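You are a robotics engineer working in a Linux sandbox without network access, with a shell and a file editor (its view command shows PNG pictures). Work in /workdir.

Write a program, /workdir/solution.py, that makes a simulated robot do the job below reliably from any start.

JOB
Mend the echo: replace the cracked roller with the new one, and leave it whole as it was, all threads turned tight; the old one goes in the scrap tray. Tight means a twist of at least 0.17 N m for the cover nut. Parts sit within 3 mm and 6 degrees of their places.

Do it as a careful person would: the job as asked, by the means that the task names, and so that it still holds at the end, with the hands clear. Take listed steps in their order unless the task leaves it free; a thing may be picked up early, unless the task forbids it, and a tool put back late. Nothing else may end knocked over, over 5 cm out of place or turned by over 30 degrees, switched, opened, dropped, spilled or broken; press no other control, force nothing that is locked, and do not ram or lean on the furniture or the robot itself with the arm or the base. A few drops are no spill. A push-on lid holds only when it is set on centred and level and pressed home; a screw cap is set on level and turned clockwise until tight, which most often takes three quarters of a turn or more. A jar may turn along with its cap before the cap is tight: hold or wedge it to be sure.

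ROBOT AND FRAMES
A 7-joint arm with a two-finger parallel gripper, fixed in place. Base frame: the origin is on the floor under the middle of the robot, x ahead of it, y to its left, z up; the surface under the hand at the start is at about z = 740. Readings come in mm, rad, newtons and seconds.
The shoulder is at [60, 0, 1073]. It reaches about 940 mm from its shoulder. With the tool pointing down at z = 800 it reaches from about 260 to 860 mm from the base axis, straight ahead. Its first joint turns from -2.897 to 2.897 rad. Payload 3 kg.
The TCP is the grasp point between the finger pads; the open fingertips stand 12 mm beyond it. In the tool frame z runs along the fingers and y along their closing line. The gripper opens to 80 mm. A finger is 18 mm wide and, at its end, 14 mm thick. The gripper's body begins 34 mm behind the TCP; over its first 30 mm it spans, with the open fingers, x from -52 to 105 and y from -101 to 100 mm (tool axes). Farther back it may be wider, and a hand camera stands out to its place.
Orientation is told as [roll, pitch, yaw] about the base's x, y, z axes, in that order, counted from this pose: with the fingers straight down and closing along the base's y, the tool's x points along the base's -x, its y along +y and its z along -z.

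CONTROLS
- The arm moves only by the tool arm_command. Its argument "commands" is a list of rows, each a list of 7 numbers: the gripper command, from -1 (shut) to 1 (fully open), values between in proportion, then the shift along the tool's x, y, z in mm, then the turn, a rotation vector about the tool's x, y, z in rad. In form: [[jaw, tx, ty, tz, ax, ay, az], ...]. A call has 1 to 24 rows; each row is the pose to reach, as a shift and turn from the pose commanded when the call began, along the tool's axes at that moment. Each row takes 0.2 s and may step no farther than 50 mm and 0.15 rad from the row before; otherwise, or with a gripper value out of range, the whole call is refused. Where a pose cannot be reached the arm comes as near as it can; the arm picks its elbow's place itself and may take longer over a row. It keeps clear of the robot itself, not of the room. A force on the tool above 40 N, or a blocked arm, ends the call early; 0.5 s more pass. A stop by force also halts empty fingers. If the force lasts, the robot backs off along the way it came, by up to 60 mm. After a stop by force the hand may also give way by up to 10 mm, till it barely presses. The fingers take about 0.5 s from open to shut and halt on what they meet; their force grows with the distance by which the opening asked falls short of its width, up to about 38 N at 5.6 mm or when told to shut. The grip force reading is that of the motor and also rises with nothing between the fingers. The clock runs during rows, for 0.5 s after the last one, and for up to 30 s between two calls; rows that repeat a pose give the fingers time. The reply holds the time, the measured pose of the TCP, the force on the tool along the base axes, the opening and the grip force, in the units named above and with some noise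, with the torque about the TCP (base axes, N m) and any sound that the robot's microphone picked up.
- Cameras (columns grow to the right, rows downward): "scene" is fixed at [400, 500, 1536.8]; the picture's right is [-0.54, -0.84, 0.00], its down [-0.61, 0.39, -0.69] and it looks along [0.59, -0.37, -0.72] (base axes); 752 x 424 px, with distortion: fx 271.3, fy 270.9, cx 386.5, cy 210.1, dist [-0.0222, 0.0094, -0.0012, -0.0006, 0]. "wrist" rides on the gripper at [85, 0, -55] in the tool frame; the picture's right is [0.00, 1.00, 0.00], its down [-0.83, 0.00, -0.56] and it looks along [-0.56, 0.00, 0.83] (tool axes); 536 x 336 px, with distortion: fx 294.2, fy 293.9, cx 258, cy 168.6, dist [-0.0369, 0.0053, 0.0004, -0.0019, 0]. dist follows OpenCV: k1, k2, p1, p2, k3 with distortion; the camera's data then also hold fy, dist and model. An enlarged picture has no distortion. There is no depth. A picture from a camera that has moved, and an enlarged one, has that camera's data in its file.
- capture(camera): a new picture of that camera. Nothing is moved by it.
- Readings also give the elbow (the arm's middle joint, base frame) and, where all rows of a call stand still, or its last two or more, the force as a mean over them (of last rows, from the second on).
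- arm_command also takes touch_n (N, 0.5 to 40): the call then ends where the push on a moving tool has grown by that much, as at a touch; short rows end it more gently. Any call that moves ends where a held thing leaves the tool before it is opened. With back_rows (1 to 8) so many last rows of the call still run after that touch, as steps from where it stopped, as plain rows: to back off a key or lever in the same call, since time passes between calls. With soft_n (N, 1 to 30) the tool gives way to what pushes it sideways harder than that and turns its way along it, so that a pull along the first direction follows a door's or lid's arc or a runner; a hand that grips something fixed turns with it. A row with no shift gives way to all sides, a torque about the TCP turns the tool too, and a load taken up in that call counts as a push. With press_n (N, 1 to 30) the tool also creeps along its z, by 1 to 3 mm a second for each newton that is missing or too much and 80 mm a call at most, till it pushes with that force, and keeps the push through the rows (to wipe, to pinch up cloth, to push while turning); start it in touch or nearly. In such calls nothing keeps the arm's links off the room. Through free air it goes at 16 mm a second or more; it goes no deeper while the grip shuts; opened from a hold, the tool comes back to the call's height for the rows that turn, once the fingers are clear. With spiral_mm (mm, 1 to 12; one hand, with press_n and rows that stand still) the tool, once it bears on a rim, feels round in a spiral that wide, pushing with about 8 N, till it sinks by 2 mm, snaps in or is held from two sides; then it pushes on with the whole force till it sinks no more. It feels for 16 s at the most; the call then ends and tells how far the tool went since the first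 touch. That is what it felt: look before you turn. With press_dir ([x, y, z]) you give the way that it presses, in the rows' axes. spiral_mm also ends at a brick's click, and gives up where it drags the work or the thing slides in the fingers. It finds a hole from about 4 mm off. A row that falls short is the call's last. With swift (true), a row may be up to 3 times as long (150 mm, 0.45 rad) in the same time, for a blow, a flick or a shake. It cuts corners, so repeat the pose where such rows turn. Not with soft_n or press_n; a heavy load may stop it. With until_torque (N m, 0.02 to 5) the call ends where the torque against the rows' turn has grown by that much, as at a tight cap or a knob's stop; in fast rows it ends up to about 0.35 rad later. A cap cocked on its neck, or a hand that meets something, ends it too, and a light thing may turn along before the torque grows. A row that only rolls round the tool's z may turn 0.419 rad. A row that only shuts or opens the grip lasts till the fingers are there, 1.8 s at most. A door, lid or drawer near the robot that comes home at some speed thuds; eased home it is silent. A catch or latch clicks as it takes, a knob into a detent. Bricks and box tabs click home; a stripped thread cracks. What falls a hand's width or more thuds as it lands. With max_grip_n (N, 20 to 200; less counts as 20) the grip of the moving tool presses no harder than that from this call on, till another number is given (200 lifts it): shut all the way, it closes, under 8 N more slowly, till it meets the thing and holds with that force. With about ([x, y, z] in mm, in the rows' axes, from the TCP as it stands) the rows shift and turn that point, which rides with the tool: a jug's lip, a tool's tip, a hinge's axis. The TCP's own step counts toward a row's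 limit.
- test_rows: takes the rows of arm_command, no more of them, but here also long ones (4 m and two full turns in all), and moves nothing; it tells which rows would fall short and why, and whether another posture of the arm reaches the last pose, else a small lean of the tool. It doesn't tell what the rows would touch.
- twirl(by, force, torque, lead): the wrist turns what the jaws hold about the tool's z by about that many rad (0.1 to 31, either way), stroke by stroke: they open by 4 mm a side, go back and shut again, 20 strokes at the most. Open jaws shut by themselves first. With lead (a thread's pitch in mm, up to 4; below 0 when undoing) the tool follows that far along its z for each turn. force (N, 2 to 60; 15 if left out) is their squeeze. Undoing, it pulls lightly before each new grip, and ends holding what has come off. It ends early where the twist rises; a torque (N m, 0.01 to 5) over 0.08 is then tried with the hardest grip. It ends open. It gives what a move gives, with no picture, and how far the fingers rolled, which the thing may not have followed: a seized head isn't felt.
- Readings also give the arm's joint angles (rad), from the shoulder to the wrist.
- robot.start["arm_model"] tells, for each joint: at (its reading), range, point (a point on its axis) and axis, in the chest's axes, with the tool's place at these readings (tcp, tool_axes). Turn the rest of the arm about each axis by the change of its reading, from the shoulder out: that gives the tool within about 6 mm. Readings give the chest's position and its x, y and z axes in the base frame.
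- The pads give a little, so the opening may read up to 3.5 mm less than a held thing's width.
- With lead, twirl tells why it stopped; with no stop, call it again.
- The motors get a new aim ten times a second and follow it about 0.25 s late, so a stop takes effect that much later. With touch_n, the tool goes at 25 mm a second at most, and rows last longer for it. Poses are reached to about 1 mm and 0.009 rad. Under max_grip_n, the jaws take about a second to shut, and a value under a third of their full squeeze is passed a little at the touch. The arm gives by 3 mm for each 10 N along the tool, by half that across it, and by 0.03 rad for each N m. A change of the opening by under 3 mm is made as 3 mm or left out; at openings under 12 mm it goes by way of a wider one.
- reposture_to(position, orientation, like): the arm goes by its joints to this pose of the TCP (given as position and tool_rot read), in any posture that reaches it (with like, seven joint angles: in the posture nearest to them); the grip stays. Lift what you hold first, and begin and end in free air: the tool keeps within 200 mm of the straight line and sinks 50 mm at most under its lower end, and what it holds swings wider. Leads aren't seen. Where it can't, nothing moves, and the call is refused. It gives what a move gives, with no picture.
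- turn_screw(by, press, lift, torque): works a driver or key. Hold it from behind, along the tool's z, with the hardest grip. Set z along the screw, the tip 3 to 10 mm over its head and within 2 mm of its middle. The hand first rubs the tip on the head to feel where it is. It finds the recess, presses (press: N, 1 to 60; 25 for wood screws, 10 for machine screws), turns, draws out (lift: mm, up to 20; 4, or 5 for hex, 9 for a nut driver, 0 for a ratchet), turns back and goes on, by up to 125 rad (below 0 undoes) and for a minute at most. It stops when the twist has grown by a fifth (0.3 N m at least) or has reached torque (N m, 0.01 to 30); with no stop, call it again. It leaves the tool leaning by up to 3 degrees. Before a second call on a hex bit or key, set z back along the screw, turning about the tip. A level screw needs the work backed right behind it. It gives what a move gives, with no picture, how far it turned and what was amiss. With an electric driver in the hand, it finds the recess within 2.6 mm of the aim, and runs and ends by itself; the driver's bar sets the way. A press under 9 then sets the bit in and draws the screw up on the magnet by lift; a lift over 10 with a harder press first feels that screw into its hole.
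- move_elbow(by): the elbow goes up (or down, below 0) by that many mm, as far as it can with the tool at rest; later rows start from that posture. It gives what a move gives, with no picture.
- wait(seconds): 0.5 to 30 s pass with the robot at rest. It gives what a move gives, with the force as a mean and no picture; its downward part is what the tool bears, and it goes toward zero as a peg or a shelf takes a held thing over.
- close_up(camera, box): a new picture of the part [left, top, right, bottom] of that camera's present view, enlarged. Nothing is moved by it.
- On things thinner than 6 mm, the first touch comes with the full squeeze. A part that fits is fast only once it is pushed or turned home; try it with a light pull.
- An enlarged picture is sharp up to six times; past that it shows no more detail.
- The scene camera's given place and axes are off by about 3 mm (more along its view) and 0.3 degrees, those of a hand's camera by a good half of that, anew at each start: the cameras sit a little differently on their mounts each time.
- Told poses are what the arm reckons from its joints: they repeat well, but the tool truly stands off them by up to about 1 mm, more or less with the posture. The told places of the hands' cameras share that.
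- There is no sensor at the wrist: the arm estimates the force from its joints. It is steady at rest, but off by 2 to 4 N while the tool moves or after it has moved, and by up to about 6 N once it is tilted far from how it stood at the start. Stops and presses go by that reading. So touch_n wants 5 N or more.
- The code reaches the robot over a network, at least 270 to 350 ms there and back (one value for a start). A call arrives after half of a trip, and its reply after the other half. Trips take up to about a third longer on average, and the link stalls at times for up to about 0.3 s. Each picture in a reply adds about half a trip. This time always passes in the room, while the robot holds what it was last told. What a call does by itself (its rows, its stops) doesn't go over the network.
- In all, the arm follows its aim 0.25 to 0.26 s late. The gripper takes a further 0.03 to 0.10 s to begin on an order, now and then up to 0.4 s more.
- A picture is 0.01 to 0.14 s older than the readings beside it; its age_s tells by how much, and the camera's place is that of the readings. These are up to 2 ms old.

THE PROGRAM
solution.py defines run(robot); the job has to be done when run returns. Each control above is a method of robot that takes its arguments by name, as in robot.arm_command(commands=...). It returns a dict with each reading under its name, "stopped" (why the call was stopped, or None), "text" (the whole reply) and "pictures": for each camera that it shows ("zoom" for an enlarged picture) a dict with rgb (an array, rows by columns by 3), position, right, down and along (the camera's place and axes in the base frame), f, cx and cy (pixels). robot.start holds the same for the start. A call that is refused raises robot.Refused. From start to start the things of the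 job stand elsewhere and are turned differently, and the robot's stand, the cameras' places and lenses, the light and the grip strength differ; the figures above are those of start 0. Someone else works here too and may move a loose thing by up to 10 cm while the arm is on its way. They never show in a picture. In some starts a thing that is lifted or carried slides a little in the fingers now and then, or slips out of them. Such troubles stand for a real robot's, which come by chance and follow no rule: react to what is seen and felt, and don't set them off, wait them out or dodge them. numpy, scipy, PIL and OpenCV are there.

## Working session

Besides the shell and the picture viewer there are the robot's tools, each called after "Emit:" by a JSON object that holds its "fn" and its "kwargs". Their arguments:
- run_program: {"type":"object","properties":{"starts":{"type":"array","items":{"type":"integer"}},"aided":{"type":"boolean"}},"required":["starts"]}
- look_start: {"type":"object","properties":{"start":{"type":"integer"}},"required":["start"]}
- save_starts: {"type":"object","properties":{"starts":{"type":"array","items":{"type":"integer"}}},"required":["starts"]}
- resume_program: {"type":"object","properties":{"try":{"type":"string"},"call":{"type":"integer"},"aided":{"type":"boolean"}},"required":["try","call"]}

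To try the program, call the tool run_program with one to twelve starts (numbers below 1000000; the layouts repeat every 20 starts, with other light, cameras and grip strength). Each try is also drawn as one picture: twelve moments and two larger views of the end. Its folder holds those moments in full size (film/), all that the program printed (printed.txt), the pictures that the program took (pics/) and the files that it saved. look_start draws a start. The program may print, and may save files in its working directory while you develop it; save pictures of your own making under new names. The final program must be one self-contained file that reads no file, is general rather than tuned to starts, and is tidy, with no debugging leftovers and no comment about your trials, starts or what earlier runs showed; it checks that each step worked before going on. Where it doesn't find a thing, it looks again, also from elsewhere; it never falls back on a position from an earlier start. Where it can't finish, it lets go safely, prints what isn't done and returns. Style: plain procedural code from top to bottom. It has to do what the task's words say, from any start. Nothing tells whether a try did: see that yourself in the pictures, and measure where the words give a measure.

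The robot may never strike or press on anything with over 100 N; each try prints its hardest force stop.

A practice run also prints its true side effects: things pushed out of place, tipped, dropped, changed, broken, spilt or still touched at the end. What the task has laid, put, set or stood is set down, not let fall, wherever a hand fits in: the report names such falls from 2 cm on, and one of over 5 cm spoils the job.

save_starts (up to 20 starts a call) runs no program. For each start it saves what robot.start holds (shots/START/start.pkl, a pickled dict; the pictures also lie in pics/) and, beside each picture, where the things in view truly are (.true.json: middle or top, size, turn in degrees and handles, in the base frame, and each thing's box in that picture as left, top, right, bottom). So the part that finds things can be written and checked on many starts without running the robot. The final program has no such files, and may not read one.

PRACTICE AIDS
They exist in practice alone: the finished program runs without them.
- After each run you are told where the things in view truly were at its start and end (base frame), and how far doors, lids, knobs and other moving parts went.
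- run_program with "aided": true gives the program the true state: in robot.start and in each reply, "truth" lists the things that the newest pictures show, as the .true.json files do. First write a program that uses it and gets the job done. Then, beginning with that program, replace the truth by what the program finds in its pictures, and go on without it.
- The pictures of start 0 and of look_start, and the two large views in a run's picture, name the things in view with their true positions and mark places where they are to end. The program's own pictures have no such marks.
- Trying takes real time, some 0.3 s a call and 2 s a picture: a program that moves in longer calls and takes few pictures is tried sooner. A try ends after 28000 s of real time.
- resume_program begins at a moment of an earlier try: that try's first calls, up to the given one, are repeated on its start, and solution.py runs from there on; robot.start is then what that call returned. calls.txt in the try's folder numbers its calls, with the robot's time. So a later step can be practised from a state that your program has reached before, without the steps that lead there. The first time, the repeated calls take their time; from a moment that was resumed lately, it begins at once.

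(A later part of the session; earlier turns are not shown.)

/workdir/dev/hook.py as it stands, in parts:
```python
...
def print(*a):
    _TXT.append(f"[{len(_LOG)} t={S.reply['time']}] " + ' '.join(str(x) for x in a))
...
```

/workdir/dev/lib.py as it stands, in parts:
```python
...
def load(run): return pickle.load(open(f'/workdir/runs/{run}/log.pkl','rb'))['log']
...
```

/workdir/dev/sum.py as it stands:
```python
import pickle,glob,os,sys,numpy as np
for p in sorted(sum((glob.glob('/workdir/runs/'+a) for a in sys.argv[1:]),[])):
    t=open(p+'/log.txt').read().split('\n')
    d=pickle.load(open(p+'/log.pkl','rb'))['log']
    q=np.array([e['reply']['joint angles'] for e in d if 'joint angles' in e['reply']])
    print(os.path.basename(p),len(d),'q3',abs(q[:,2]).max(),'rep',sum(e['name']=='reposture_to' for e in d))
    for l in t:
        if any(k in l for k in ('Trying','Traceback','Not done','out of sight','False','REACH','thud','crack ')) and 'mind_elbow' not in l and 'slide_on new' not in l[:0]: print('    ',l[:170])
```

Emit:
{"fn": "run_program", "kwargs": {"starts": [140,142,144,145,146,148,149,150,152,153,154,156]}}

```text
start 140: the program ran to its end; ended at 1135 s after 503 calls; force stops 0; side effects: none; picture: runs/035_start140/film.png
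truly, at the start (base frame, mm): tape echo middle [600.0, 324.0, 794.0], turned -20.0 degrees; new roller middle [575.0, 16.0, 747.0], turned 74.0 degrees; head cover middle [593.0, 305.0, 826.0], turned -20.0 degrees; cover nut middle [501.0, 338.0, 844.0], turned -20.0 degrees; cover nut middle [685.0, 272.0, 844.0], turned -20.0 degrees; scrap tray top [728.0, 113.0, 744.0], turned -87.0 degrees; caddy middle [293.0, 434.0, 766.0], turned -45.0 degrees
truly, at the end (base frame, mm): tape echo middle [598.0, 322.0, 794.0], turned -19.0 degrees; new roller middle [625.0, 292.0, 811.0], turned 138.0 degrees; head cover middle [592.0, 303.0, 826.0], turned -19.0 degrees; cover nut middle [498.0, 334.0, 844.0], turned 126.0 degrees; cover nut middle [684.0, 272.0, 844.0], turned -37.0 degrees; cracked roller middle [732.0, 117.0, 751.0], turned -28.0 degrees; scrap tray top [729.0, 113.0, 744.0], turned -87.0 degrees; scrap tray middle [729.0, 113.0, 753.0], turned -87.0 degrees
[500 t=1131.1] The new roller is in, the echo is closed and the cracked roller is in the scrap tray.

start 142: the program ran to its end; ended at 992 s after 452 calls; force stops 0; side effects: none; picture: runs/035_start142/film.png
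truly, at the start (base frame, mm): tape echo middle [621.0, 154.0, 794.0], turned -44.0 degrees; new roller middle [504.0, 99.0, 747.0], turned -32.0 degrees; head cover middle [607.0, 140.0, 826.0], turned -44.0 degrees; cover nut middle [537.0, 209.0, 844.0], turned -44.0 degrees; cover nut middle [677.0, 72.0, 844.0], turned -44.0 degrees; cracked roller middle [633.0, 115.0, 811.0], turned -44.0 degrees; scrap tray top [799.0, 28.0, 744.0], turned -45.0 degrees
truly, at the end (base frame, mm): tape echo middle [619.0, 153.0, 794.0], turned -45.0 degrees; head cover middle [605.0, 139.0, 826.0], turned -45.0 degrees; cover nut middle [535.0, 208.0, 844.0], turned -78.0 degrees; cover nut middle [675.0, 70.0, 844.0], turned 97.0 degrees; cracked roller middle [800.0, 33.0, 751.0], turned 45.0 degrees; scrap tray top [799.0, 28.0, 744.0], turned -45.0 degrees; scrap tray middle [799.0, 28.0, 753.0], turned -45.0 degrees; echo leaflet middle [854.0, 318.0, 873.0], turned -35.0 degrees
[449 t=987.3] The new roller is in, the echo is closed and the cracked roller is in the scrap tray.

start 144: the program ran to its end; ended at 949 s after 434 calls; force stops 0; side effects: none; picture: runs/035_start144/film.png
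truly, at the start (base frame, mm): tape echo middle [585.0, 65.0, 794.0], turned -52.0 degrees; new roller middle [657.0, 274.0, 747.0], turned -77.0 degrees; head cover middle [570.0, 53.0, 826.0], turned -52.0 degrees; cover nut middle [509.0, 130.0, 844.0], turned -52.0 degrees; cover nut middle [630.0, -24.0, 844.0], turned -52.0 degrees; scrap tray top [749.0, 196.0, 744.0], turned 141.0 degrees
truly, at the end (base frame, mm): tape echo middle [584.0, 64.0, 794.0], turned -52.0 degrees; head cover middle [568.0, 51.0, 826.0], turned -52.0 degrees; cover nut middle [508.0, 129.0, 844.0], turned -85.0 degrees; cover nut middle [629.0, -25.0, 844.0], turned 86.0 degrees; cracked roller middle [750.0, 199.0, 751.0], turned -54.0 degrees; scrap tray top [749.0, 196.0, 744.0], turned 141.0 degrees; scrap tray middle [749.0, 196.0, 753.0], turned 141.0 degrees; echo leaflet middle [885.0, 403.0, 873.0], turned -48.0 degrees
[431 t=945.3] The new roller is in, the echo is closed and the cracked roller is in the scrap tray.

start 145: the program ran to its end; ended at 1228 s after 572 calls; force stops 0; side effects: none; picture: runs/035_start145/film.png
truly, at the start (base frame, mm): tape echo middle [616.0, 295.0, 794.0], turned -45.0 degrees; new roller middle [509.0, 153.0, 747.0], turned 70.0 degrees; head cover middle [602.0, 282.0, 826.0], turned -45.0 degrees; cover nut middle [533.0, 351.0, 844.0], turned -45.0 degrees; cover nut middle [671.0, 212.0, 844.0], turned -45.0 degrees; scrap tray top [834.0, 134.0, 744.0], turned -45.0 degrees; caddy middle [328.0, 470.0, 766.0], turned -45.0 degrees; duster middle [163.0, 666.0, 756.0], its own corners [[71.0, 738.0, 742.0], [91.0, 634.0, 741.0], [169.0, 541.0, 741.0], [215.0, 709.0, 741.0]], 29%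 lying open; head cleaner bottle middle [304.0, 679.0, 780.0], turned -45.0 degrees
truly, at the end (base frame, mm): tape echo middle [611.0, 293.0, 794.0], turned -44.0 degrees; head cover middle [597.0, 279.0, 826.0], turned -44.0 degrees; cover nut middle [527.0, 347.0, 844.0], turned -149.0 degrees; cover nut middle [668.0, 211.0, 844.0], turned -77.0 degrees; cracked roller middle [827.0, 130.0, 751.0], turned -60.0 degrees; scrap tray top [835.0, 135.0, 744.0], turned -45.0 degrees; scrap tray middle [835.0, 135.0, 753.0], turned -45.0 degrees; echo leaflet middle [870.0, 391.0, 873.0], turned -48.0 degrees
[569 t=1224.0] The new roller is in, the echo is closed and the cracked roller is in the scrap tray.

start 146: the program ran to its end; ended at 932 s after 429 calls; force stops 0; side effects: none; picture: runs/035_start146/film.png
truly, at the start (base frame, mm): tape echo middle [536.0, 388.0, 794.0], turned -1.0 degrees; new roller middle [564.0, 141.0, 747.0], turned -152.0 degrees; head cover middle [535.0, 369.0, 826.0], turned -1.0 degrees; cover nut middle [437.0, 371.0, 844.0], turned -1.0 degrees; cover nut middle [633.0, 367.0, 844.0], turned -1.0 degrees; scrap tray top [693.0, 205.0, 744.0], turned -45.0 degrees; caddy middle [187.0, 540.0, 766.0], turned -45.0 degrees
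truly, at the end (base frame, mm): tape echo middle [535.0, 387.0, 794.0], turned -1.0 degrees; new roller middle [571.0, 367.0, 811.0], turned -100.0 degrees; head cover middle [535.0, 367.0, 826.0], turned -1.0 degrees; cover nut middle [437.0, 369.0, 844.0], turned -26.0 degrees; cover nut middle [633.0, 366.0, 844.0], turned -21.0 degrees; cracked roller middle [693.0, 210.0, 751.0], turned -8.0 degrees; scrap tray top [693.0, 205.0, 744.0], turned -45.0 degrees; scrap tray middle [693.0, 205.0, 753.0], turned -45.0 degrees
[426 t=928.3] The new roller is in, the echo is closed and the cracked roller is in the scrap tray.

start 148: the program ran to its end; ended at 1081 s after 469 calls; force stops 0; side effects: none; picture: runs/035_start148/film.png
truly, at the start (base frame, mm): tape echo middle [661.0, 388.0, 794.0], turned -67.0 degrees; new roller middle [471.0, 246.0, 747.0], turned 109.0 degrees; head cover middle [643.0, 380.0, 826.0], turned -67.0 degrees; cover nut middle [604.0, 470.0, 844.0], turned -67.0 degrees; cover nut middle [682.0, 290.0, 844.0], turned -67.0 degrees; cracked roller middle [657.0, 347.0, 811.0], turned -67.0 degrees; scrap tray top [785.0, 184.0, 744.0], turned 16.0 degrees; caddy middle [328.0, 540.0, 766.0], turned -45.0 degrees
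truly, at the end (base frame, mm): tape echo middle [660.0, 387.0, 794.0], turned -67.0 degrees; head cover middle [642.0, 379.0, 826.0], turned -67.0 degrees; cover nut middle [603.0, 470.0, 844.0], turned 39.0 degrees; cover nut middle [681.0, 290.0, 844.0], turned -105.0 degrees; cracked roller middle [798.0, 192.0, 751.0], turned -51.0 degrees; scrap tray top [785.0, 184.0, 744.0], turned 16.0 degrees; scrap tray middle [785.0, 184.0, 753.0], turned 16.0 degrees
[466 t=1077.1] The new roller is in, the echo is closed and the cracked roller is in the scrap tray.

start 149: the program ran to its end; ended at 977 s after 454 calls; force stops 0; side effects: none; picture: runs/035_start149/film.png
truly, at the start (base frame, mm): tape echo middle [525.0, 142.0, 794.0], turned -42.0 degrees; new roller middle [617.0, 290.0, 747.0], turned 86.0 degrees; head cover middle [512.0, 128.0, 826.0], turned -42.0 degrees; cover nut middle [439.0, 193.0, 844.0], turned -42.0 degrees; cover nut middle [585.0, 63.0, 844.0], turned -42.0 degrees; scrap tray top [522.0, 387.0, 744.0], turned 138.0 degrees
truly, at the end (base frame, mm): tape echo middle [523.0, 141.0, 794.0], turned -42.0 degrees; head cover middle [511.0, 127.0, 826.0], turned -42.0 degrees; cracked roller middle [526.0, 397.0, 751.0], turned -12.0 degrees; scrap tray top [522.0, 387.0, 744.0], turned 138.0 degrees; scrap tray middle [522.0, 387.0, 753.0], turned 138.0 degrees; echo leaflet middle [786.0, 512.0, 873.0], turned -46.0 degrees; caddy middle [222.0, 505.0, 766.0], turned -45.0 degrees
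[451 t=973.1] The new roller is in, the echo is closed and the cracked roller is in the scrap tray.

start 150: the program ran to its end; ended at 950 s after 447 calls; force stops 0; side effects: none; picture: runs/035_start150/film.png
truly, at the start (base frame, mm): tape echo middle [545.0, 135.0, 794.0], turned -24.0 degrees; new roller middle [442.0, 293.0, 747.0], turned -52.0 degrees; head cover middle [537.0, 117.0, 826.0], turned -24.0 degrees; cover nut middle [447.0, 157.0, 844.0], turned -24.0 degrees; cover nut middle [626.0, 78.0, 844.0], turned -24.0 degrees; scrap tray top [799.0, 28.0, 744.0], turned -45.0 degrees; scrap tray middle [799.0, 28.0, 753.0], turned -45.0 degrees
truly, at the end (base frame, mm): tape echo middle [544.0, 134.0, 794.0], turned -24.0 degrees; head cover middle [537.0, 116.0, 826.0], turned -24.0 degrees; cover nut middle [446.0, 156.0, 844.0], turned -48.0 degrees; cover nut middle [626.0, 77.0, 844.0], turned -45.0 degrees; cracked roller middle [802.0, 30.0, 751.0], turned -60.0 degrees; scrap tray top [799.0, 28.0, 744.0], turned -45.0 degrees; scrap tray middle [799.0, 28.0, 753.0], turned -45.0 degrees; echo leaflet middle [817.0, 288.0, 873.0], turned -41.0 degrees
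[444 t=945.4] The new roller is in, the echo is closed and the cracked roller is in the scrap tray.

start 152: the program ran to its end; ended at 1236 s after 566 calls; force stops 0; side effects: none; picture: runs/035_start152/film.png
truly, at the start (base frame, mm): tape echo middle [590.0, 407.0, 794.0], turned -44.0 degrees; new roller middle [388.0, 383.0, 747.0], turned 180.0 degrees; head cover middle [576.0, 393.0, 826.0], turned -44.0 degrees; cover nut middle [506.0, 461.0, 844.0], turned -44.0 degrees; cover nut middle [647.0, 325.0, 844.0], turned -44.0 degrees; scrap tray top [764.0, 276.0, 744.0], turned -45.0 degrees
truly, at the end (base frame, mm): tape echo middle [586.0, 404.0, 794.0], turned -43.0 degrees; head cover middle [574.0, 390.0, 826.0], turned -43.0 degrees; cover nut middle [501.0, 456.0, 844.0], turned 40.0 degrees; cover nut middle [645.0, 323.0, 844.0], turned -73.0 degrees; cracked roller middle [764.0, 280.0, 751.0], turned 45.0 degrees; scrap tray top [764.0, 276.0, 744.0], turned -45.0 degrees; scrap tray middle [764.0, 276.0, 753.0], turned -45.0 degrees; echo leaflet middle [793.0, 575.0, 873.0], turned -49.0 degrees
[563 t=1231.9] The new roller is in, the echo is closed and the cracked roller is in the scrap tray.

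start 153: the program ran to its end; ended at 954 s after 431 calls; force stops 0; side effects: none; picture: runs/035_start153/film.png
truly, at the start (base frame, mm): tape echo middle [586.0, 143.0, 794.0], turned -37.0 degrees; new roller middle [434.0, 279.0, 747.0], turned 34.0 degrees; head cover middle [574.0, 127.0, 826.0], turned -37.0 degrees; cover nut middle [496.0, 187.0, 844.0], turned -37.0 degrees; cover nut middle [652.0, 68.0, 844.0], turned -37.0 degrees; scrap tray top [765.0, 20.0, 744.0], turned 148.0 degrees; scrap tray middle [765.0, 20.0, 753.0], turned 148.0 degrees
truly, at the end (base frame, mm): tape echo middle [585.0, 142.0, 794.0], turned -38.0 degrees; head cover middle [574.0, 127.0, 826.0], turned -38.0 degrees; cover nut middle [495.0, 187.0, 844.0], turned -65.0 degrees; cover nut middle [651.0, 67.0, 844.0], turned -61.0 degrees; cracked roller middle [770.0, 22.0, 751.0], turned 43.0 degrees; scrap tray top [765.0, 20.0, 744.0], turned 148.0 degrees; scrap tray middle [765.0, 20.0, 753.0], turned 148.0 degrees; echo leaflet middle [824.0, 280.0, 873.0], turned -52.0 degrees
[428 t=949.6] The new roller is in, the echo is closed and the cracked roller is in the scrap tray.

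start 154: the program ran to its end; ended at 925 s after 433 calls; force stops 0; side effects: none; picture: runs/035_start154/film.png
truly, at the start (base frame, mm): tape echo middle [586.0, 262.0, 794.0], turned -36.0 degrees; new roller middle [451.0, 146.0, 747.0], turned -24.0 degrees; head cover middle [574.0, 246.0, 826.0], turned -36.0 degrees; cover nut middle [495.0, 304.0, 844.0], turned -36.0 degrees; cover nut middle [653.0, 188.0, 844.0], turned -36.0 degrees; scrap tray top [774.0, 109.0, 744.0], turned -79.0 degrees; caddy middle [328.0, 399.0, 766.0], turned -45.0 degrees; head cleaner bottle middle [304.0, 608.0, 780.0], turned -45.0 degrees
truly, at the end (base frame, mm): tape echo middle [585.0, 261.0, 794.0], turned -37.0 degrees; head cover middle [573.0, 245.0, 826.0], turned -37.0 degrees; cover nut middle [495.0, 304.0, 844.0], turned -87.0 degrees; cover nut middle [651.0, 186.0, 844.0], turned 110.0 degrees; cracked roller middle [777.0, 113.0, 751.0], turned -57.0 degrees; scrap tray top [774.0, 109.0, 744.0], turned -79.0 degrees; scrap tray middle [774.0, 109.0, 753.0], turned -79.0 degrees; echo leaflet middle [867.0, 323.0, 873.0], turned -38.0 degrees
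[430 t=920.5] The new roller is in, the echo is closed and the cracked roller is in the scrap tray.

start 156: the program ran to its end; ended at 936 s after 428 calls; force stops 0; side effects: none; picture: runs/035_start156/film.png
truly, at the start (base frame, mm): tape echo middle [546.0, 460.0, 794.0], turned -9.0 degrees; new roller middle [311.0, 418.0, 747.0], turned -81.0 degrees; head cover middle [543.0, 440.0, 826.0], turned -9.0 degrees; cover nut middle [446.0, 456.0, 844.0], turned -9.0 degrees; cover nut middle [640.0, 425.0, 844.0], turned -9.0 degrees; scrap tray top [424.0, 238.0, 744.0], turned -75.0 degrees; scrap tray middle [424.0, 238.0, 753.0], turned -75.0 degrees
truly, at the end (base frame, mm): tape echo middle [545.0, 459.0, 794.0], turned -9.0 degrees; new roller middle [578.0, 434.0, 811.0], turned -43.0 degrees; head cover middle [543.0, 440.0, 826.0], turned -9.0 degrees; cover nut middle [446.0, 455.0, 844.0], turned -43.0 degrees; cover nut middle [639.0, 424.0, 844.0], turned -37.0 degrees; cracked roller middle [427.0, 242.0, 751.0], turned -31.0 degrees; scrap tray top [424.0, 238.0, 744.0], turned -76.0 degrees; scrap tray middle [424.0, 238.0, 753.0], turned -76.0 degrees
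[425 t=932.3] The new roller is in, the echo is closed and the cracked roller is in the scrap tray.
```

```bash
cd /workdir; python3 dev/sum.py '035*'
```

```text
035_start140 503 q3 0.97 rep 0
     [200 t=438.9] Trying again: the new roller is not where it was
     [315 t=704.8] Trying again: the cover nut slipped out of the fingers
035_start142 452 q3 0.855 rep 0
035_start144 434 q3 0.541 rep 0
035_start145 572 q3 0.763 rep 0
     [357 t=750.0] Trying again: the cover nut slipped out of the fingers
035_start146 429 q3 0.897 rep 0
035_start148 469 q3 0.627 rep 0
     [260 t=579.2] Trying again: the fingers met something on their way down
035_start149 454 q3 0.763 rep 0
035_start150 447 q3 0.639 rep 0
035_start152 566 q3 0.634 rep 0
     [351 t=759.6] Trying again: the cover nut slipped out of the fingers
035_start153 431 q3 0.888 rep 0
035_start154 433 q3 0.627 rep 0
035_start156 428 q3 0.695 rep 0
```

View /workdir/runs/035_start149/film.png

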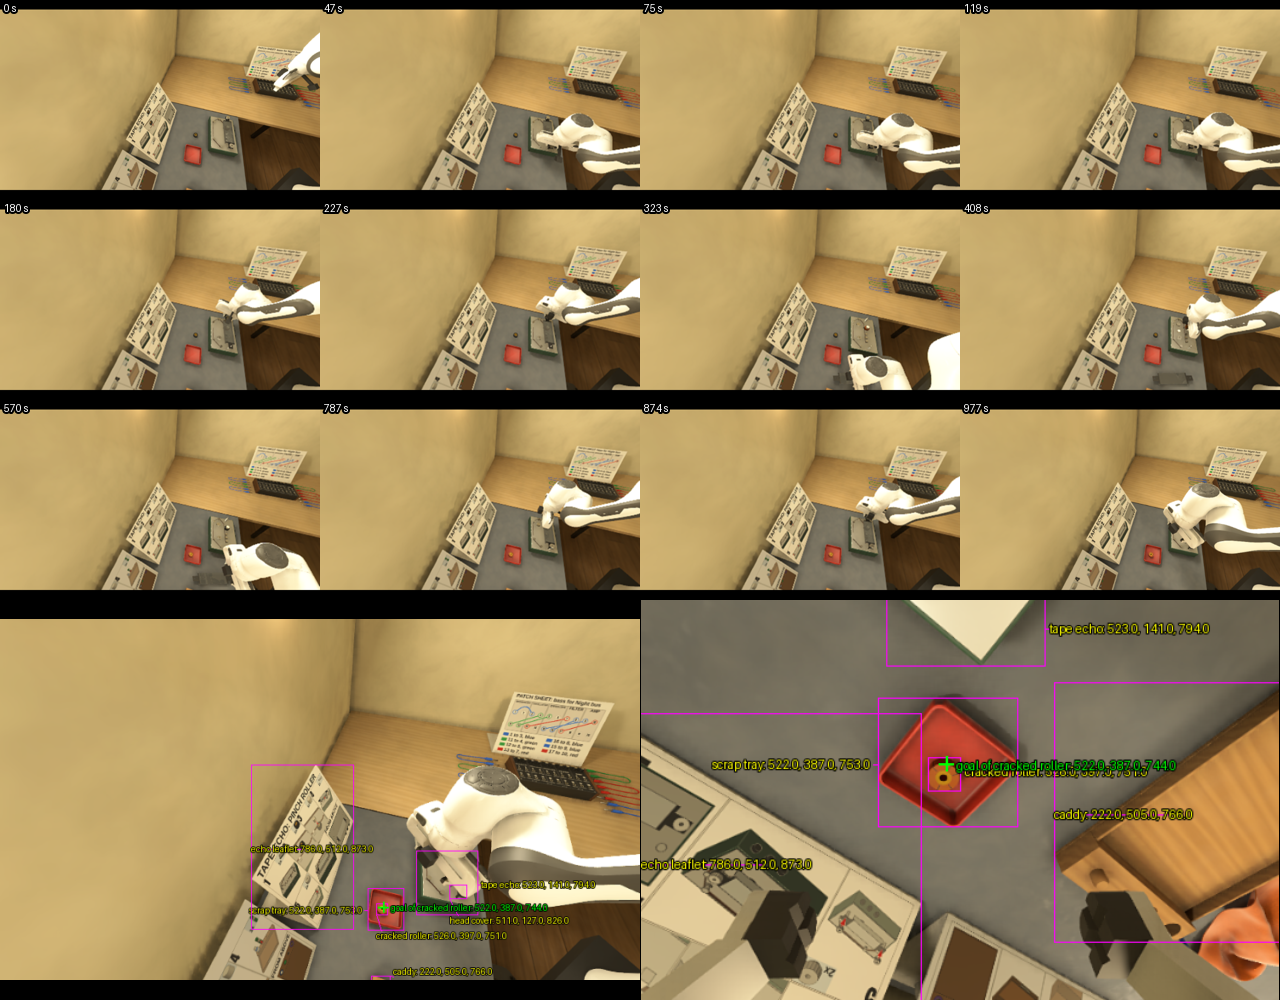

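```bash
cd /workdir && python3 - <<'E'
import pickle,glob,numpy as np,os
np.set_printoptions(precision=1,suppress=True,linewidth=200)
for p,idx in (('019_start51',(63,421)),('022_start104',(356,399)),('022_start106',(281,)),('035_start140',(315,)),('035_start145',(357,)),('035_start152',(351,))):
    d=pickle.load(open('runs/'+p+'/log.pkl','rb'))['log']
    for i in idx:
        echo=[e['state']['echo'] for e in d[:i] if 'state' in e][-1]
        c,s=np.cos(echo[2]),np.sin(echo[2]); R=np.array([[c,-s,0],[s,c,0],[0,0,1]])
        print(p,i)
        for k in range(i-3,i):
            e=d[k]; r=e['reply']
            if 'position' not in r: continue
            print('   ',k,'>'.join(e['stack'][2:]),len(e['kw'].get('commands',[])),r.get('time'),(np.array(r['position'])-[echo[0],echo[1],0])@R,r.get('gripper_width'),r.get('grasp_force'),r['wrist_force'],(r.get('stopped') or '')[:18],r.get('heard'))
        print('      rows',np.array(d[i-1]['kw']['commands'])[:,[3]].T, np.array(d[i-1]['kw']['commands'])[-1])
E
sed -n '/slipped/,$p' runs/035_start152/log.txt | cut -c1-200 | head -50
```

```text
019_start51 63
    60 unscrew>stroke>send 11 141.2 [-97.3 -25.1 857.1] 22.4 34.3 [1.9, -0.7, 0.4]  None
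    61 unscrew>rise>move>follow>send 1 142.2 [-97.5 -25.4 861.5] 22.4 34.6 [2.2, -0.4, -1.1]  None
    62 set_aside>set_down>carry>follow>send 16 145.1 [-65.7   6.5 865.5] 0.0 27.4 [-1.1, 0.0, 0.0] stopped in row 11: None
      rows [[-12.6 -12.6 -12.6 -12.6 -12.6 -12.6 -12.6 -12.6  -8.5  -8.5  -1.6  -1.6  -1.6  -1.6  -1.6  16.4]] [ -1.   58.6 -43.5  16.4  -0.    0.    1.7]
019_start51 421
    418 grasp>lower_round>move>follow>send 1 943.2 [ 50.6  26.7 818. ] 33.0 0.2 [-0.3, 0.4, 1.7]  None
    419 grasp>send 2 945.1 [ 50.5  26.7 817.9] 22.4 34.1 [-0.3, 0.3, 1.6]  None
    420 grasp>rise>move>follow>send 3 946.5 [ 50.3  26.3 833.4] 0.0 27.0 [-0.4, 0.5, 0.9] stopped in row 3:  None
      rows [[ -5. -10. -15.]] [ -1.    0.    0.1 -15.    0.    0.    0. ]
022_start104 356
    353 grasp>send 2 765.9 [ 52.1  28.3 818.1] 23.0 35.1 [-2.3, 1.6, -0.4]  None
    354 grasp>rise>move>follow>send 3 767.4 [ 52.4  28.1 832.4] 23.0 35.5 [-2.0, 0.6, -1.8]  None
    355 fit>carry>follow>send 13 770.4 [ 61.7  16.8 863.6] 0.0 28.0 [-0.9, 0.0, -1.5] stopped in row 10: None
      rows [[  0.    0.   -2.7  -2.7  -5.6  -5.6 -14.6 -26.6 -30.7 -30.7 -41.8 -41.8 -41.8]] [ -1.   39.6 -57.6 -41.8   0.   -0.   -1.4]
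022_start104 399
    396 grasp>send 2 900.3 [-200.6  210.5  755.1] 23.4 36.0 [-0.9, 0.4, 0.5]  None
    397 grasp>rise>move>follow>send 3 901.8 [-200.6  210.3  769.9] 23.4 35.6 [-0.9, 1.2, -2.9]  None
    398 fit>set_aside>set_down>carry>follow>send 12 907.9 [-201.2  210.6  835.5] 0.0 28.2 [-3.3, 0.2, 0.9] stopped in row 11: None
      rows [[-11.1 -22.3 -22.3 -22.3 -23.  -29.6 -46.2 -54.9 -60.4 -64.5 -64.5 -66.9]] [ -1.   -1.6  -5.  -66.9  -0.    1.1   0.1]
022_start106 281
    278 grasp>send 2 589.4 [-44.9  27.4 817.7] 22.8 46.4 [-0.4, -1.1, 2.1]  None
    279 grasp>rise>move>follow>send 3 590.8 [-45.4  26.6 832.8] 22.8 45.4 [-0.8, 1.6, 0.6]  None
    280 fit>carry>follow>send 12 593.5 [-56.2  16.1 869.6] 0.0 36.2 [-0.1, -0.7, 0.6] stopped in row 9:  None
      rows [[  0.    0.    0.    4.1  -2.3 -26.2 -26.2 -29.9 -37.2 -40.8 -40.8 -40.8]] [ -1.   58.2  45.7 -40.8  -0.   -0.   -1.2]
035_start140 315
    312 put_cover_on>bring>grasp>send 2 699.6 [-46.   28.1 817.3] 22.9 36.6 [0.7, -0.2, 0.5]  None
    313 put_cover_on>bring>grasp>rise>move>follow>send 3 701.0 [-45.2  28.1 833.1] 22.9 36.0 [0.4, 0.1, -2.2]  None
    314 put_cover_on>bring>fit>carry>follow>send 13 704.8 [-97.7 -24.9 872.7] 0.0 27.9 [0.6, 0.6, -0.1] stopped in row 13: None
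      rows [[  0.    0.    0.    4.8  -1.8 -25.8 -25.8 -25.9 -29.2 -36.8 -40.1 -40.  -40. ]] [ -1.   59.9  44.7 -40.    0.    0.   -1.4]
035_start145 357
    354 put_cover_on>bring>grasp>send 2 747.1 [-99.2 -28.9 852.6] 22.8 33.7 [0.3, 0.2, 3.0]  None
    355 put_cover_on>bring>grasp>rise>move>follow>send 3 748.5 [-97.5 -31.  856.4] 22.8 33.8 [5.7, -0.8, -22.5]  None
    356 put_cover_on>bring>fit>carry>follow>send 18 750.0 [-99.5 -28.4 886.6] 0.0 25.9 [-0.7, -0.8, -0.1] stopped in row 4:  None
      rows [[ -9.1 -18.3 -18.3 -18.3 -18.3 -18.3 -18.3 -18.3 -18.3 -18.2 -18.2 -18.2 -18.2 -18.2 -18.2 -18.2 -18.2 -18.3]] [ -1.   -5.8   0.9 -18.3   0.   -0.   -1.9]
035_start152 351
    348 put_cover_on>bring>grasp>send 2 756.8 [-98.4 -29.3 851.8] 23.1 35.8 [0.4, -0.9, 1.0]  None
    349 put_cover_on>bring>grasp>rise>move>follow>send 3 758.2 [-95.7 -30.4 857.2] 23.1 35.0 [5.0, -1.4, -20.5]  None
    350 put_cover_on>bring>fit>carry>follow>send 17 759.6 [-97.6 -28.7 884.5] 0.0 26.5 [1.0, -1.2, 1.4] stopped in row 4:  None
      rows [[ -8.3 -16.6 -16.6 -16.6 -16.6 -16.6 -16.6 -16.6 -16.6 -16.6 -16.6 -16.6 -16.6 -16.6 -16.6 -16.6 -16.7]] [ -1.   -5.5   1.6 -16.7   0.   -0.   -1.7]
[351 t=759.6] Trying again: the cover nut slipped out of the fingers
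[356 t=764.8]   check_echo [-2.15 -2.5   1.6 ]
[360 t=770.1]   likeliest head cover 16
[360 t=770.1]   best_pose head cover 0.67 [575.31 391.17 826.  ] [-1.93 -2.08  0.  ] tilt 0
[368 t=791.4]    !! mend>put_cover_on>bring>find>search>look_at>travel>mind_elbow None None [571.3, 456.7, 972.7] REACH
[371 t=800.8]   check_echo [-0.13  0.31 -0.01]
[371 t=800.8]   likeliest cover nut 120 | 0.66 [502. 457. 844.] 1.0 | 0.35 [522. 453. 846.] 0.7 | 0.33 [441. 447. 754.] -0.7 | 0.31 [525. 417. 850.] -0.7 | 0.31 [513. 435. 848.] 0.0
[375 t=828.7]   likeliest cover nut 16
[375 t=828.7]   best_pose cover nut 0.69 [502.37 456.99 843.5 ] [-0.06  0.07  0.  ] tilt 0
[378 t=837.5]   check_echo [-0.05 -0.14  0.01]
[421 t=935.1]   check_echo [-0.5   0.35  0.29]
[422 t=935.1]   inspect_held cover nut [-0.08  0.   -0.11]
[426 t=941.2]   slide_on cover nut True [-0.11 -0.42 -0.29] 0.0
[463 t=1025.7]    !! mend>put_cover_on>bring>fit>tighten>stroke>send stopped in row 5: the torque grew by the amount asked; the commanded pose is now the measured one None [501.1, 456.0, 851.8] 
[466 t=1030.2]    !! mend>put_cover_on>bring>fit>tighten>stroke>send stopped in row 4: the torque grew by the amount asked; the commanded pose is now the measured one None [501.1, 456.0, 852.1] 
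[469 t=1034.3]    !! mend>put_cover_on>bring>fit>tighten>stroke>send stopped in row 4: the torque grew by the amount asked; the commanded pose is now the measured one None [501.4, 455.9, 852.0] 
[479 t=1052.5]   best_pose cover nut 0.7 [501.24 456.7  843.5 ] [-0.39  0.05  0.  ] tilt 0
[483 t=1059.7]   best_pose cover nut 0.7 [648.82 395.53 809.51] [-2.8  -0.33  0.  ] tilt 0
[483 t=1059.7]   choose_grasp cover nut 9.8 [0.  0.  8.5] 0.11 0.0 23 23.0
[493 t=1077.5]   check_echo [-0.33 -0.24 -0.04]
[494 t=1077.5]   inspect_held cover nut [0.05 0.   0.07]
[498 t=1083.7]   slide_on cover nut True [-0.64  0.01  0.04] 0.0
[535 t=1173.7]    !! mend>put_cover_on>bring>fit>tighten>stroke>send stopped in row 5: the torque grew by the amount asked; the commanded pose is now the measured one None [645.6, 324.5, 852.0] 
[538 t=1178.1]    !! mend>put_cover_on>bring>fit>tighten>stroke>send stopped in row 4: the torque grew by the amount asked; the commanded pose is now the measured one None [645.3, 324.6, 852.0] 
[541 t=1182.4]    !! mend>put_cover_on>bring>fit>tighten>stroke>send stopped in row 5: the torque grew by the amount asked; the commanded pose is now the measured one None [645.9, 323.6, 851.9] 
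[551 t=1202.6]   best_pose cover nut 0.84 [646.07 323.77 843.5 ] [-0.41 -1.    0.  ] tilt 0
[556 t=1211.5]   likeliest head cover 16
[556 t=1211.5]   best_pose head cover 0.69 [574.3  389.95 826.  ] [-1.   -1.23  0.  ] tilt 0
[560 t=1227.0]   best_pose cracked roller 0.78 [765.28 280.58 751.  ] [0.31 0.05 0.  ] tilt 0
[563 t=1231.9] The new roller is in, the echo is closed and the cracked roller is in the scrap tray.
```

```bash
cd /workdir && grep -n -B8 -A12 "met something" runs/035_start148/log.txt | cut -c1-220; sed -n '/slipped/,$p' runs/035_start145/log.txt | cut -c1-200 | head -40
```

```text
37-[237 t=527.9]   check_echo [-0.08 -0.18  0.01]
38-[238 t=527.9]   inspect_held roller cap [-0.24 -0.01 -0.33]
39-[243 t=535.0]    !! mend>bring>fit>slide_on>send stopped in row 4: it sank and bears again, or is held from two sides; the commanded pose is now the measured o snap [656.7, 348.5, 833.4] 
40-[243 t=539.3]   slide_on roller cap True [ 0.72  0.63 -0.22] 0.0
41-[249 t=548.3]   best_pose roller cap 0.94 [656.78 348.74 825.  ] [-0.16  0.46  0.  ] tilt 0
42-[253 t=555.9]   likeliest head cover 16
43-[253 t=555.9]   best_pose head cover 0.74 [627.48 108.4  750.  ] [ 0.29 -0.18  0.  ] tilt 0
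44-[253 t=555.9]   choose_grasp head cover 2.7 [0.  0.  5.5] 2.19 0.0 50 49.5
45:[260 t=579.2] Trying again: the fingers met something on their way down
46-[265 t=586.1]   check_echo [-0.74 -0.08  0.09]
47-[270 t=594.0]   likeliest head cover 16
48-[270 t=594.0]   best_pose head cover 0.11 [640.76  92.78 750.  ] [ 14.12 -16.    -0.  ] tilt 0
49-[280 t=627.0]   likeliest head cover 120 | 0.53 [699.  89. 750.] 1.0 | 0.25 [739. 113. 774.] 1.0 | 0.25 [671. 117. 750.] 1.0 | 0.24 [687.  73. 750.] 1.0 | 0.23 [575.  17. 750.] 1.0
50-[284 t=666.1]   likeliest head cover 16
51-[284 t=666.1]   best_pose head cover 0.73 [697.81  89.62 750.  ] [-0.83  0.85  0.  ] tilt 0
52-[288 t=682.1]   likeliest head cover 16
53-[288 t=682.1]   best_pose head cover 0.76 [697.41  89.83 750.  ] [-0.4   0.21  0.  ] tilt 0
54-[288 t=682.1]   choose_grasp head cover 3.5 [0.  0.  5.5] 2.21 0.0 50 49.5
55-[299 t=711.7]   inspect_held head cover [-0.61  0.    2.3 ]
56-[303 t=718.4]   slide_on head cover True [ 0.02  0.66 -1.6 ] 0.0
57-[310 t=728.4]   likeliest head cover 16
[357 t=750.0] Trying again: the cover nut slipped out of the fingers
[362 t=755.2]   check_echo [-3.82 -0.52  1.24]
[366 t=760.4]   likeliest head cover 16
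[366 t=760.4]   best_pose head cover 0.75 [598.62 280.08 826.  ] [-2.85 -1.25  0.  ] tilt 0
[376 t=789.9]   check_echo [-0.05  0.22  0.02]
[376 t=789.9]   likeliest cover nut 120 | 0.74 [528. 348. 844.] 1.0 | 0.32 [548. 343. 850.] -0.7 | 0.32 [533. 316. 850.] -0.7 | 0.31 [455. 448. 752.] 0.0 | 0.28 [542. 382. 816.] -0.7
[380 t=817.6]   likeliest cover nut 16
[380 t=817.6]   best_pose cover nut 0.71 [528.02 347.86 843.5 ] [-0.32 -0.25  0.  ] tilt 0
[383 t=826.6]   check_echo [-0.56 -0.07 -0.06]
[426 t=924.6]   check_echo [ 0.74 -0.07  0.35]
[427 t=924.6]   inspect_held cover nut [-0.05 -0.   -0.07]
[431 t=930.6]   slide_on cover nut True [-0.46 -0.31 -0.33] 0.0
[468 t=1014.7]    !! mend>put_cover_on>bring>fit>tighten>stroke>send stopped in row 4: the torque grew by the amount asked; the commanded pose is now the measured one None [527.6, 347.2, 851.4] 
[471 t=1019.0]    !! mend>put_cover_on>bring>fit>tighten>stroke>send stopped in row 4: the torque grew by the amount asked; the commanded pose is now the measured one None [527.8, 346.7, 852.3] 
[474 t=1023.1]    !! mend>put_cover_on>bring>fit>tighten>stroke>send stopped in row 5: the torque grew by the amount asked; the commanded pose is now the measured one None [527.5, 346.8, 852.1] 
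[481 t=1035.8]    !! mend>put_cover_on>bring>find>locate>look_at>travel>mind_elbow None None [527.6, 346.6, 900.2] REACH
[485 t=1043.4]   best_pose cover nut 0.77 [527.25 347.27 843.5 ] [-1.01 -0.26  0.  ] tilt 0
[489 t=1050.5]   likeliest cover nut 16
[489 t=1050.5]   best_pose cover nut 0.68 [672.37 283.24 809.5 ] [-4.32  0.74 -0.03] tilt 0
[489 t=1050.5]   choose_grasp cover nut 9.3 [0.  0.  8.5] 0.37 0.0 23 23.0
[499 t=1077.8]   check_echo [-0.59  0.01 -0.17]
[500 t=1077.8]   inspect_held cover nut [ 0.04 -0.02  0.05]
[504 t=1083.9]   slide_on cover nut True [-0.54 -0.12 -0.15] 0.0
[541 t=1167.6]    !! mend>put_cover_on>bring>fit>tighten>stroke>send stopped in row 5: the torque grew by the amount asked; the commanded pose is now the measured one None [668.0, 210.3, 852.0] 
[544 t=1172.2]    !! mend>put_cover_on>bring>fit>tighten>stroke>send stopped in row 4: the torque grew by the amount asked; the commanded pose is now the measured one None [668.0, 210.6, 851.5] 
[547 t=1176.1]    !! mend>put_cover_on>bring>fit>tighten>stroke>send stopped in row 4: the torque grew by the amount asked; the commanded pose is now the measured one None [667.9, 210.3, 851.7] 
[557 t=1194.8]   best_pose cover nut 0.86 [667.73 210.27 843.5 ] [-1.18 -1.48  0.  ] tilt 0
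[562 t=1203.9]   likeliest head cover 16
[562 t=1203.9]   best_pose head cover 0.7 [597.45 279.08 826.  ] [-1.17 -1.    0.  ] tilt 0
[566 t=1219.1]   best_pose cracked roller 0.76 [827.41 129.95 751.  ] [-0.44 -0.03  0.  ] tilt 0
[569 t=1224.0] The new roller is in, the echo is closed and the cracked roller is in the scrap tray.
```

```bash
cd /workdir && for s in 145 152; do grep -B16 "slipped" runs/035_start$s/log.txt | cut -c1-210; echo; done; python3 - <<'E'
import pickle,glob,numpy as np,os
np.set_printoptions(precision=1,suppress=True,linewidth=200)
for p,i in (('035_start145',357),('035_start152',351)):
    d=pickle.load(open('runs/'+p+'/log.pkl','rb'))['log']
    echo=[e['state']['echo'] for e in d[:i] if 'state' in e][-1]
    c,s=np.cos(echo[2]),np.sin(echo[2]); R=np.array([[c,-s,0],[s,c,0],[0,0,1]])
    print(p,i)
    for k in range(i-68,i-8):
        e=d[k]; r=e['reply']
        if 'position' not in r or 'stroke' not in e['stack'] and 'slide_on' not in e['stack']: continue
        print('   ',k,'>'.join(e['stack'][4:6]),len(e['kw'].get('commands',[])),r.get('time'),(np.array(r['position'])-[echo[0],echo[1],0])@R,r.get('gripper_width'),r.get('grasp_force'),r['wrist_force'],r['moment'],(r.get('stopped') or '')[:18],r.get('heard'))
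E
```

```text
[276 t=562.4]   likeliest head cover 16
[276 t=562.4]   best_pose head cover 0.77 [601.46 281.33 826.  ] [0.13 0.07 0.  ] tilt 0
[280 t=579.0]   likeliest cover nut 16
[280 t=579.0]   best_pose cover nut 0.66 [607.31 350.36 809.53] [-0.03 -0.57  0.  ] tilt 0
[280 t=579.0]   choose_grasp cover nut 9.5 [0.  0.  8.5] 0.34 0.0 23 23.0
[290 t=607.9]   check_echo [ 0.83 -0.58  0.15]
[291 t=607.9]   inspect_held cover nut [-0.06 -0.01 -0.08]
[295 t=612.7]    !! mend>put_cover_on>bring>fit>slide_on>send stopped in row 4: it sank and bears again, or is held from two sides; the commanded pose is now the measured o None [529.9, 348.8, 856.3] 
[295 t=622.4]   slide_on cover nut True [-2.78 -1.98 -0.19] 0.0
[332 t=707.7]    !! mend>put_cover_on>bring>fit>tighten>stroke>send stopped in row 5: the torque grew by the amount asked; the commanded pose is now the measured one None [530.1, 348.6, 851.6] 
[335 t=712.0]    !! mend>put_cover_on>bring>fit>tighten>stroke>send stopped in row 4: the torque grew by the amount asked; the commanded pose is now the measured one None [529.9, 348.9, 851.6] 
[338 t=716.2]    !! mend>put_cover_on>bring>fit>tighten>stroke>send stopped in row 4: the torque grew by the amount asked; the commanded pose is now the measured one None [530.2, 348.0, 851.6] 
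[345 t=728.6]    !! mend>put_cover_on>bring>find>locate>look_at>travel>mind_elbow None None [530.6, 347.9, 900.1] REACH
[349 t=736.1]   best_pose cover nut 0.76 [529.98 348.8  843.5 ] [-3.34 -1.53  0.  ] tilt 0
[349 t=736.1]   choose_grasp cover nut 0.6 [0.  0.  8.5] 0.01 0.0 23 23.0
[357 t=748.5]    !! mend>put_cover_on>bring>fit>carry>follow>send stopped in row 4: the held thing left the tool; the commanded pose is now the measured one None [529.9, 349.0, 886.6] 
[357 t=750.0] Trying again: the cover nut slipped out of the fingers

[263 t=547.5]   slide_on head cover True [-0.1  -0.02  0.65] 0.0
[270 t=557.4]   likeliest head cover 16
[270 t=557.4]   best_pose head cover 0.73 [577.24 393.25 826.  ] [0.6  0.26 0.  ] tilt 0
[274 t=573.9]   likeliest cover nut 16
[274 t=573.9]   best_pose cover nut 0.65 [580.69 462.01 809.53] [ 0.11 -0.46  0.  ] tilt 0
[274 t=573.9]   choose_grasp cover nut 9.4 [0.  0.  8.5] 0.34 0.0 23 23.0
[284 t=602.8]   check_echo [-0.2   0.43  0.08]
[285 t=602.8]   inspect_held cover nut [ 0.17 -0.    0.23]
[289 t=625.2]   slide_on cover nut True [-2.88 -2.91 -0.89] 0.0
[326 t=714.6]    !! mend>put_cover_on>bring>fit>tighten>stroke>send stopped in row 6: the torque grew by the amount asked; the commanded pose is now the measured one None [503.3, 458.2, 851.6] 
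[329 t=719.4]    !! mend>put_cover_on>bring>fit>tighten>stroke>send stopped in row 4: the torque grew by the amount asked; the commanded pose is now the measured one None [503.1, 458.3, 851.8] 
[332 t=724.0]    !! mend>put_cover_on>bring>fit>tighten>stroke>send stopped in row 4: the torque grew by the amount asked; the commanded pose is now the measured one None [504.5, 457.4, 851.3] 
[339 t=737.8]    !! mend>put_cover_on>bring>find>locate>look_at>travel>mind_elbow None None [505.8, 457.4, 900.3] REACH
[343 t=745.4]   best_pose cover nut 0.74 [503.23 458.55 843.5 ] [-2.84 -3.02  0.  ] tilt 0
[343 t=745.4]   choose_grasp cover nut 0.4 [0.  0.  8.5] 0.13 0.0 23 23.0
[351 t=758.2]    !! mend>put_cover_on>bring>fit>carry>follow>send stopped in row 4: the held thing left the tool; the commanded pose is now the measured one None [503.8, 458.6, 884.5] 
[351 t=759.6] Trying again: the cover nut slipped out of the fingers

035_start145 357
    291 fit>slide_on 1 610.4 [-99.4 -24.5 870.4] 22.8 33.7 [0.4, -1.0, 2.0] [0.06, 0.13, 0.05]  None
    292 fit>slide_on 1 611.4 [-98.8 -25.6 864.9] 22.8 32.9 [0.8, -0.5, 2.3] [0.09, 0.15, 0.1]  None
    293 fit>slide_on 1 612.7 [-99.1 -25.1 861.9] 22.8 32.8 [0.3, -0.3, 3.2] [0.02, 0.19, 0.11] stopped in row 1:  None
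    294 fit>slide_on 4 622.4 [-99.3 -28.5 856.3] 22.8 32.8 [-0.3, 0.0, 1.8] [0.05, 0.15, 0.04] stopped in row 4:  None
    295 fit>tighten 11 625.3 [-97.9 -28.2 856.2] 22.8 33.4 [4.0, 0.9, 3.4] [-0.15, 0.28, 0.0]  None
    298 fit>tighten 11 632.8 [-99.8 -28.  855.9] 22.8 33.5 [-4.5, -1.3, 1.3] [-0.02, 0.15, -0.1]  None
    301 fit>tighten 11 640.2 [-99.3 -27.9 855.3] 22.8 33.1 [-3.5, -2.9, 0.6] [0.2, 0.25, 0.06]  None
    304 fit>tighten 11 647.7 [-98.5 -27.9 855.2] 22.8 32.8 [-2.5, -1.6, 2.0] [-0.13, 0.19, -0.05]  None
    307 fit>tighten 11 654.5 [-99.5 -28.2 854.8] 22.8 34.0 [-3.4, 0.5, -0.9] [0.18, 0.13, -0.02]  None
    310 fit>tighten 11 661.5 [-98.3 -27.9 854.7] 22.8 33.6 [-0.4, -2.0, 0.7] [-0.16, 0.06, 0.09]  None
    313 fit>tighten 11 668.7 [-99.4 -28.2 853.9] 22.8 33.6 [-2.6, 2.2, 0.6] [0.02, 0.2, -0.17]  None
    316 fit>tighten 11 675.9 [-99.2 -27.8 854.1] 22.8 33.5 [-1.0, 0.0, -0.2] [0.2, 0.05, -0.1]  None
    319 fit>tighten 11 683.0 [-98.4 -28.  853.9] 22.8 32.9 [0.5, -3.5, 0.3] [0.26, -0.04, -0.03]  None
    322 fit>tighten 11 689.9 [-99.2 -28.2 853.5] 22.8 34.1 [-3.3, 1.0, 0.9] [0.09, 0.05, 0.08]  None
    325 fit>tighten 11 696.9 [-98.5 -28.2 852.1] 22.8 33.0 [-1.7, -0.8, 1.2] [0.33, -0.12, 0.05]  None
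    328 fit>tighten 11 704.1 [-99.  -28.2 852.4] 22.8 33.6 [-2.0, 1.7, 0.8] [0.16, 0.18, 0.04]  None
    331 fit>tighten 11 709.4 [-99.  -28.5 851.6] 22.8 33.2 [0.4, -2.4, 1.8] [0.29, 0.04, -0.15] stopped in row 5:  None
    334 fit>tighten 11 713.8 [-99.4 -28.4 851.6] 22.8 32.9 [-1.5, 0.7, 0.6] [0.07, 0.22, -0.08] stopped in row 4:  None
    337 fit>tighten 11 718.0 [-98.5 -28.9 851.6] 22.8 32.1 [-2.8, -1.1, 1.6] [0.05, -0.09, 0.23] stopped in row 4:  None
    340 fit>tighten 11 723.6 [-97.8 -28.2 851.6] 23.1 33.6 [-0.9, -2.5, 2.2] [-0.11, 0.06, 0.2]  None
035_start152 351
    285 fit>slide_on 1 605.2 [-98.1 -25.6 870.6] 23.1 34.8 [0.0, -0.2, 0.9] [-0.08, -0.03, -0.03]  None
    286 fit>slide_on 1 606.2 [-98.1 -25.3 867.8] 23.1 35.5 [-0.2, -0.8, 1.1] [0.25, 0.05, -0.05]  None
    287 fit>slide_on 1 607.6 [-98.2 -25.  862.9] 23.1 35.5 [-1.3, -1.7, 0.6] [0.3, -0.09, 0.05] stopped in row 1:  None
    288 fit>slide_on 4 625.2 [-98.3 -29.2 857.2] 23.1 35.3 [3.9, 1.3, 6.5] [0.16, 0.01, -0.13]  None
    289 fit>tighten 11 628.6 [-97.3 -29.  856.7] 23.1 35.9 [7.7, 1.5, 7.3] [0.12, 0.01, -0.15]  None
    292 fit>tighten 11 636.1 [-99.5 -29.3 855.2] 23.1 34.7 [-8.0, -5.1, 3.4] [0.2, -0.02, -0.08]  None
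    295 fit>tighten 11 643.4 [-97.5 -28.6 855.5] 23.1 35.3 [0.5, -3.2, 0.5] [0.05, 0.05, -0.26]  None
    298 fit>tighten 11 650.5 [-97.7 -28.8 856. ] 23.1 35.5 [-0.5, -1.3, 1.5] [0.3, -0.06, -0.1]  None
    301 fit>tighten 11 657.5 [-97.7 -28.7 854.9] 22.8 35.3 [1.7, -1.9, 1.8] [-0.19, 0.18, -0.21]  None
    304 fit>tighten 11 665.4 [-97.9 -28.8 854.7] 22.8 34.6 [0.1, 0.1, 1.4] [-0.08, -0.04, 0.13]  None
    307 fit>tighten 11 673.8 [-98.1 -28.7 853.8] 22.8 35.4 [-0.3, 0.3, -1.3] [-0.01, -0.02, 0.01]  None
    310 fit>tighten 11 680.6 [-98.4 -28.8 853.9] 22.8 35.0 [-3.1, -0.7, 1.4] [0.12, -0.02, -0.08]  None
    313 fit>tighten 11 688.9 [-97.4 -28.7 852.8] 22.8 35.4 [2.5, 1.8, 0.6] [0.07, -0.02, 0.26]  None
    316 fit>tighten 11 695.9 [-98.6 -29.3 853.2] 22.8 34.8 [-3.6, 1.0, 0.9] [0.01, 0.14, -0.05]  None
    319 fit>tighten 11 703.4 [-97.2 -29.1 852.3] 22.8 35.5 [4.2, -0.8, 1.5] [0.08, 0.22, -0.01]  None
    322 fit>tighten 11 710.7 [-98.2 -29.5 852.4] 22.8 34.6 [-2.2, -4.1, 1.9] [0.15, 0.32, -0.02]  None
    325 fit>tighten 11 716.8 [-97.6 -29.3 851.6] 22.8 34.6 [0.0, -2.1, 0.4] [-0.13, -0.03, 0.17] stopped in row 6:  None
    328 fit>tighten 11 721.4 [-97.9 -29.4 851.8] 22.8 34.2 [0.1, -2.2, 1.5] [-0.03, 0.14, 0.04] stopped in row 4:  None
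    331 fit>tighten 11 725.7 [-96.2 -29.1 851.3] 22.8 34.2 [1.4, 0.3, 1.0] [-0.13, 0.23, -0.07] stopped in row 4:  None
    334 fit>tighten 11 732.0 [-96.1 -29.4 851.7] 22.8 35.4 [5.8, 2.1, 0.8] [0.12, 0.14, -0.01]  None
```

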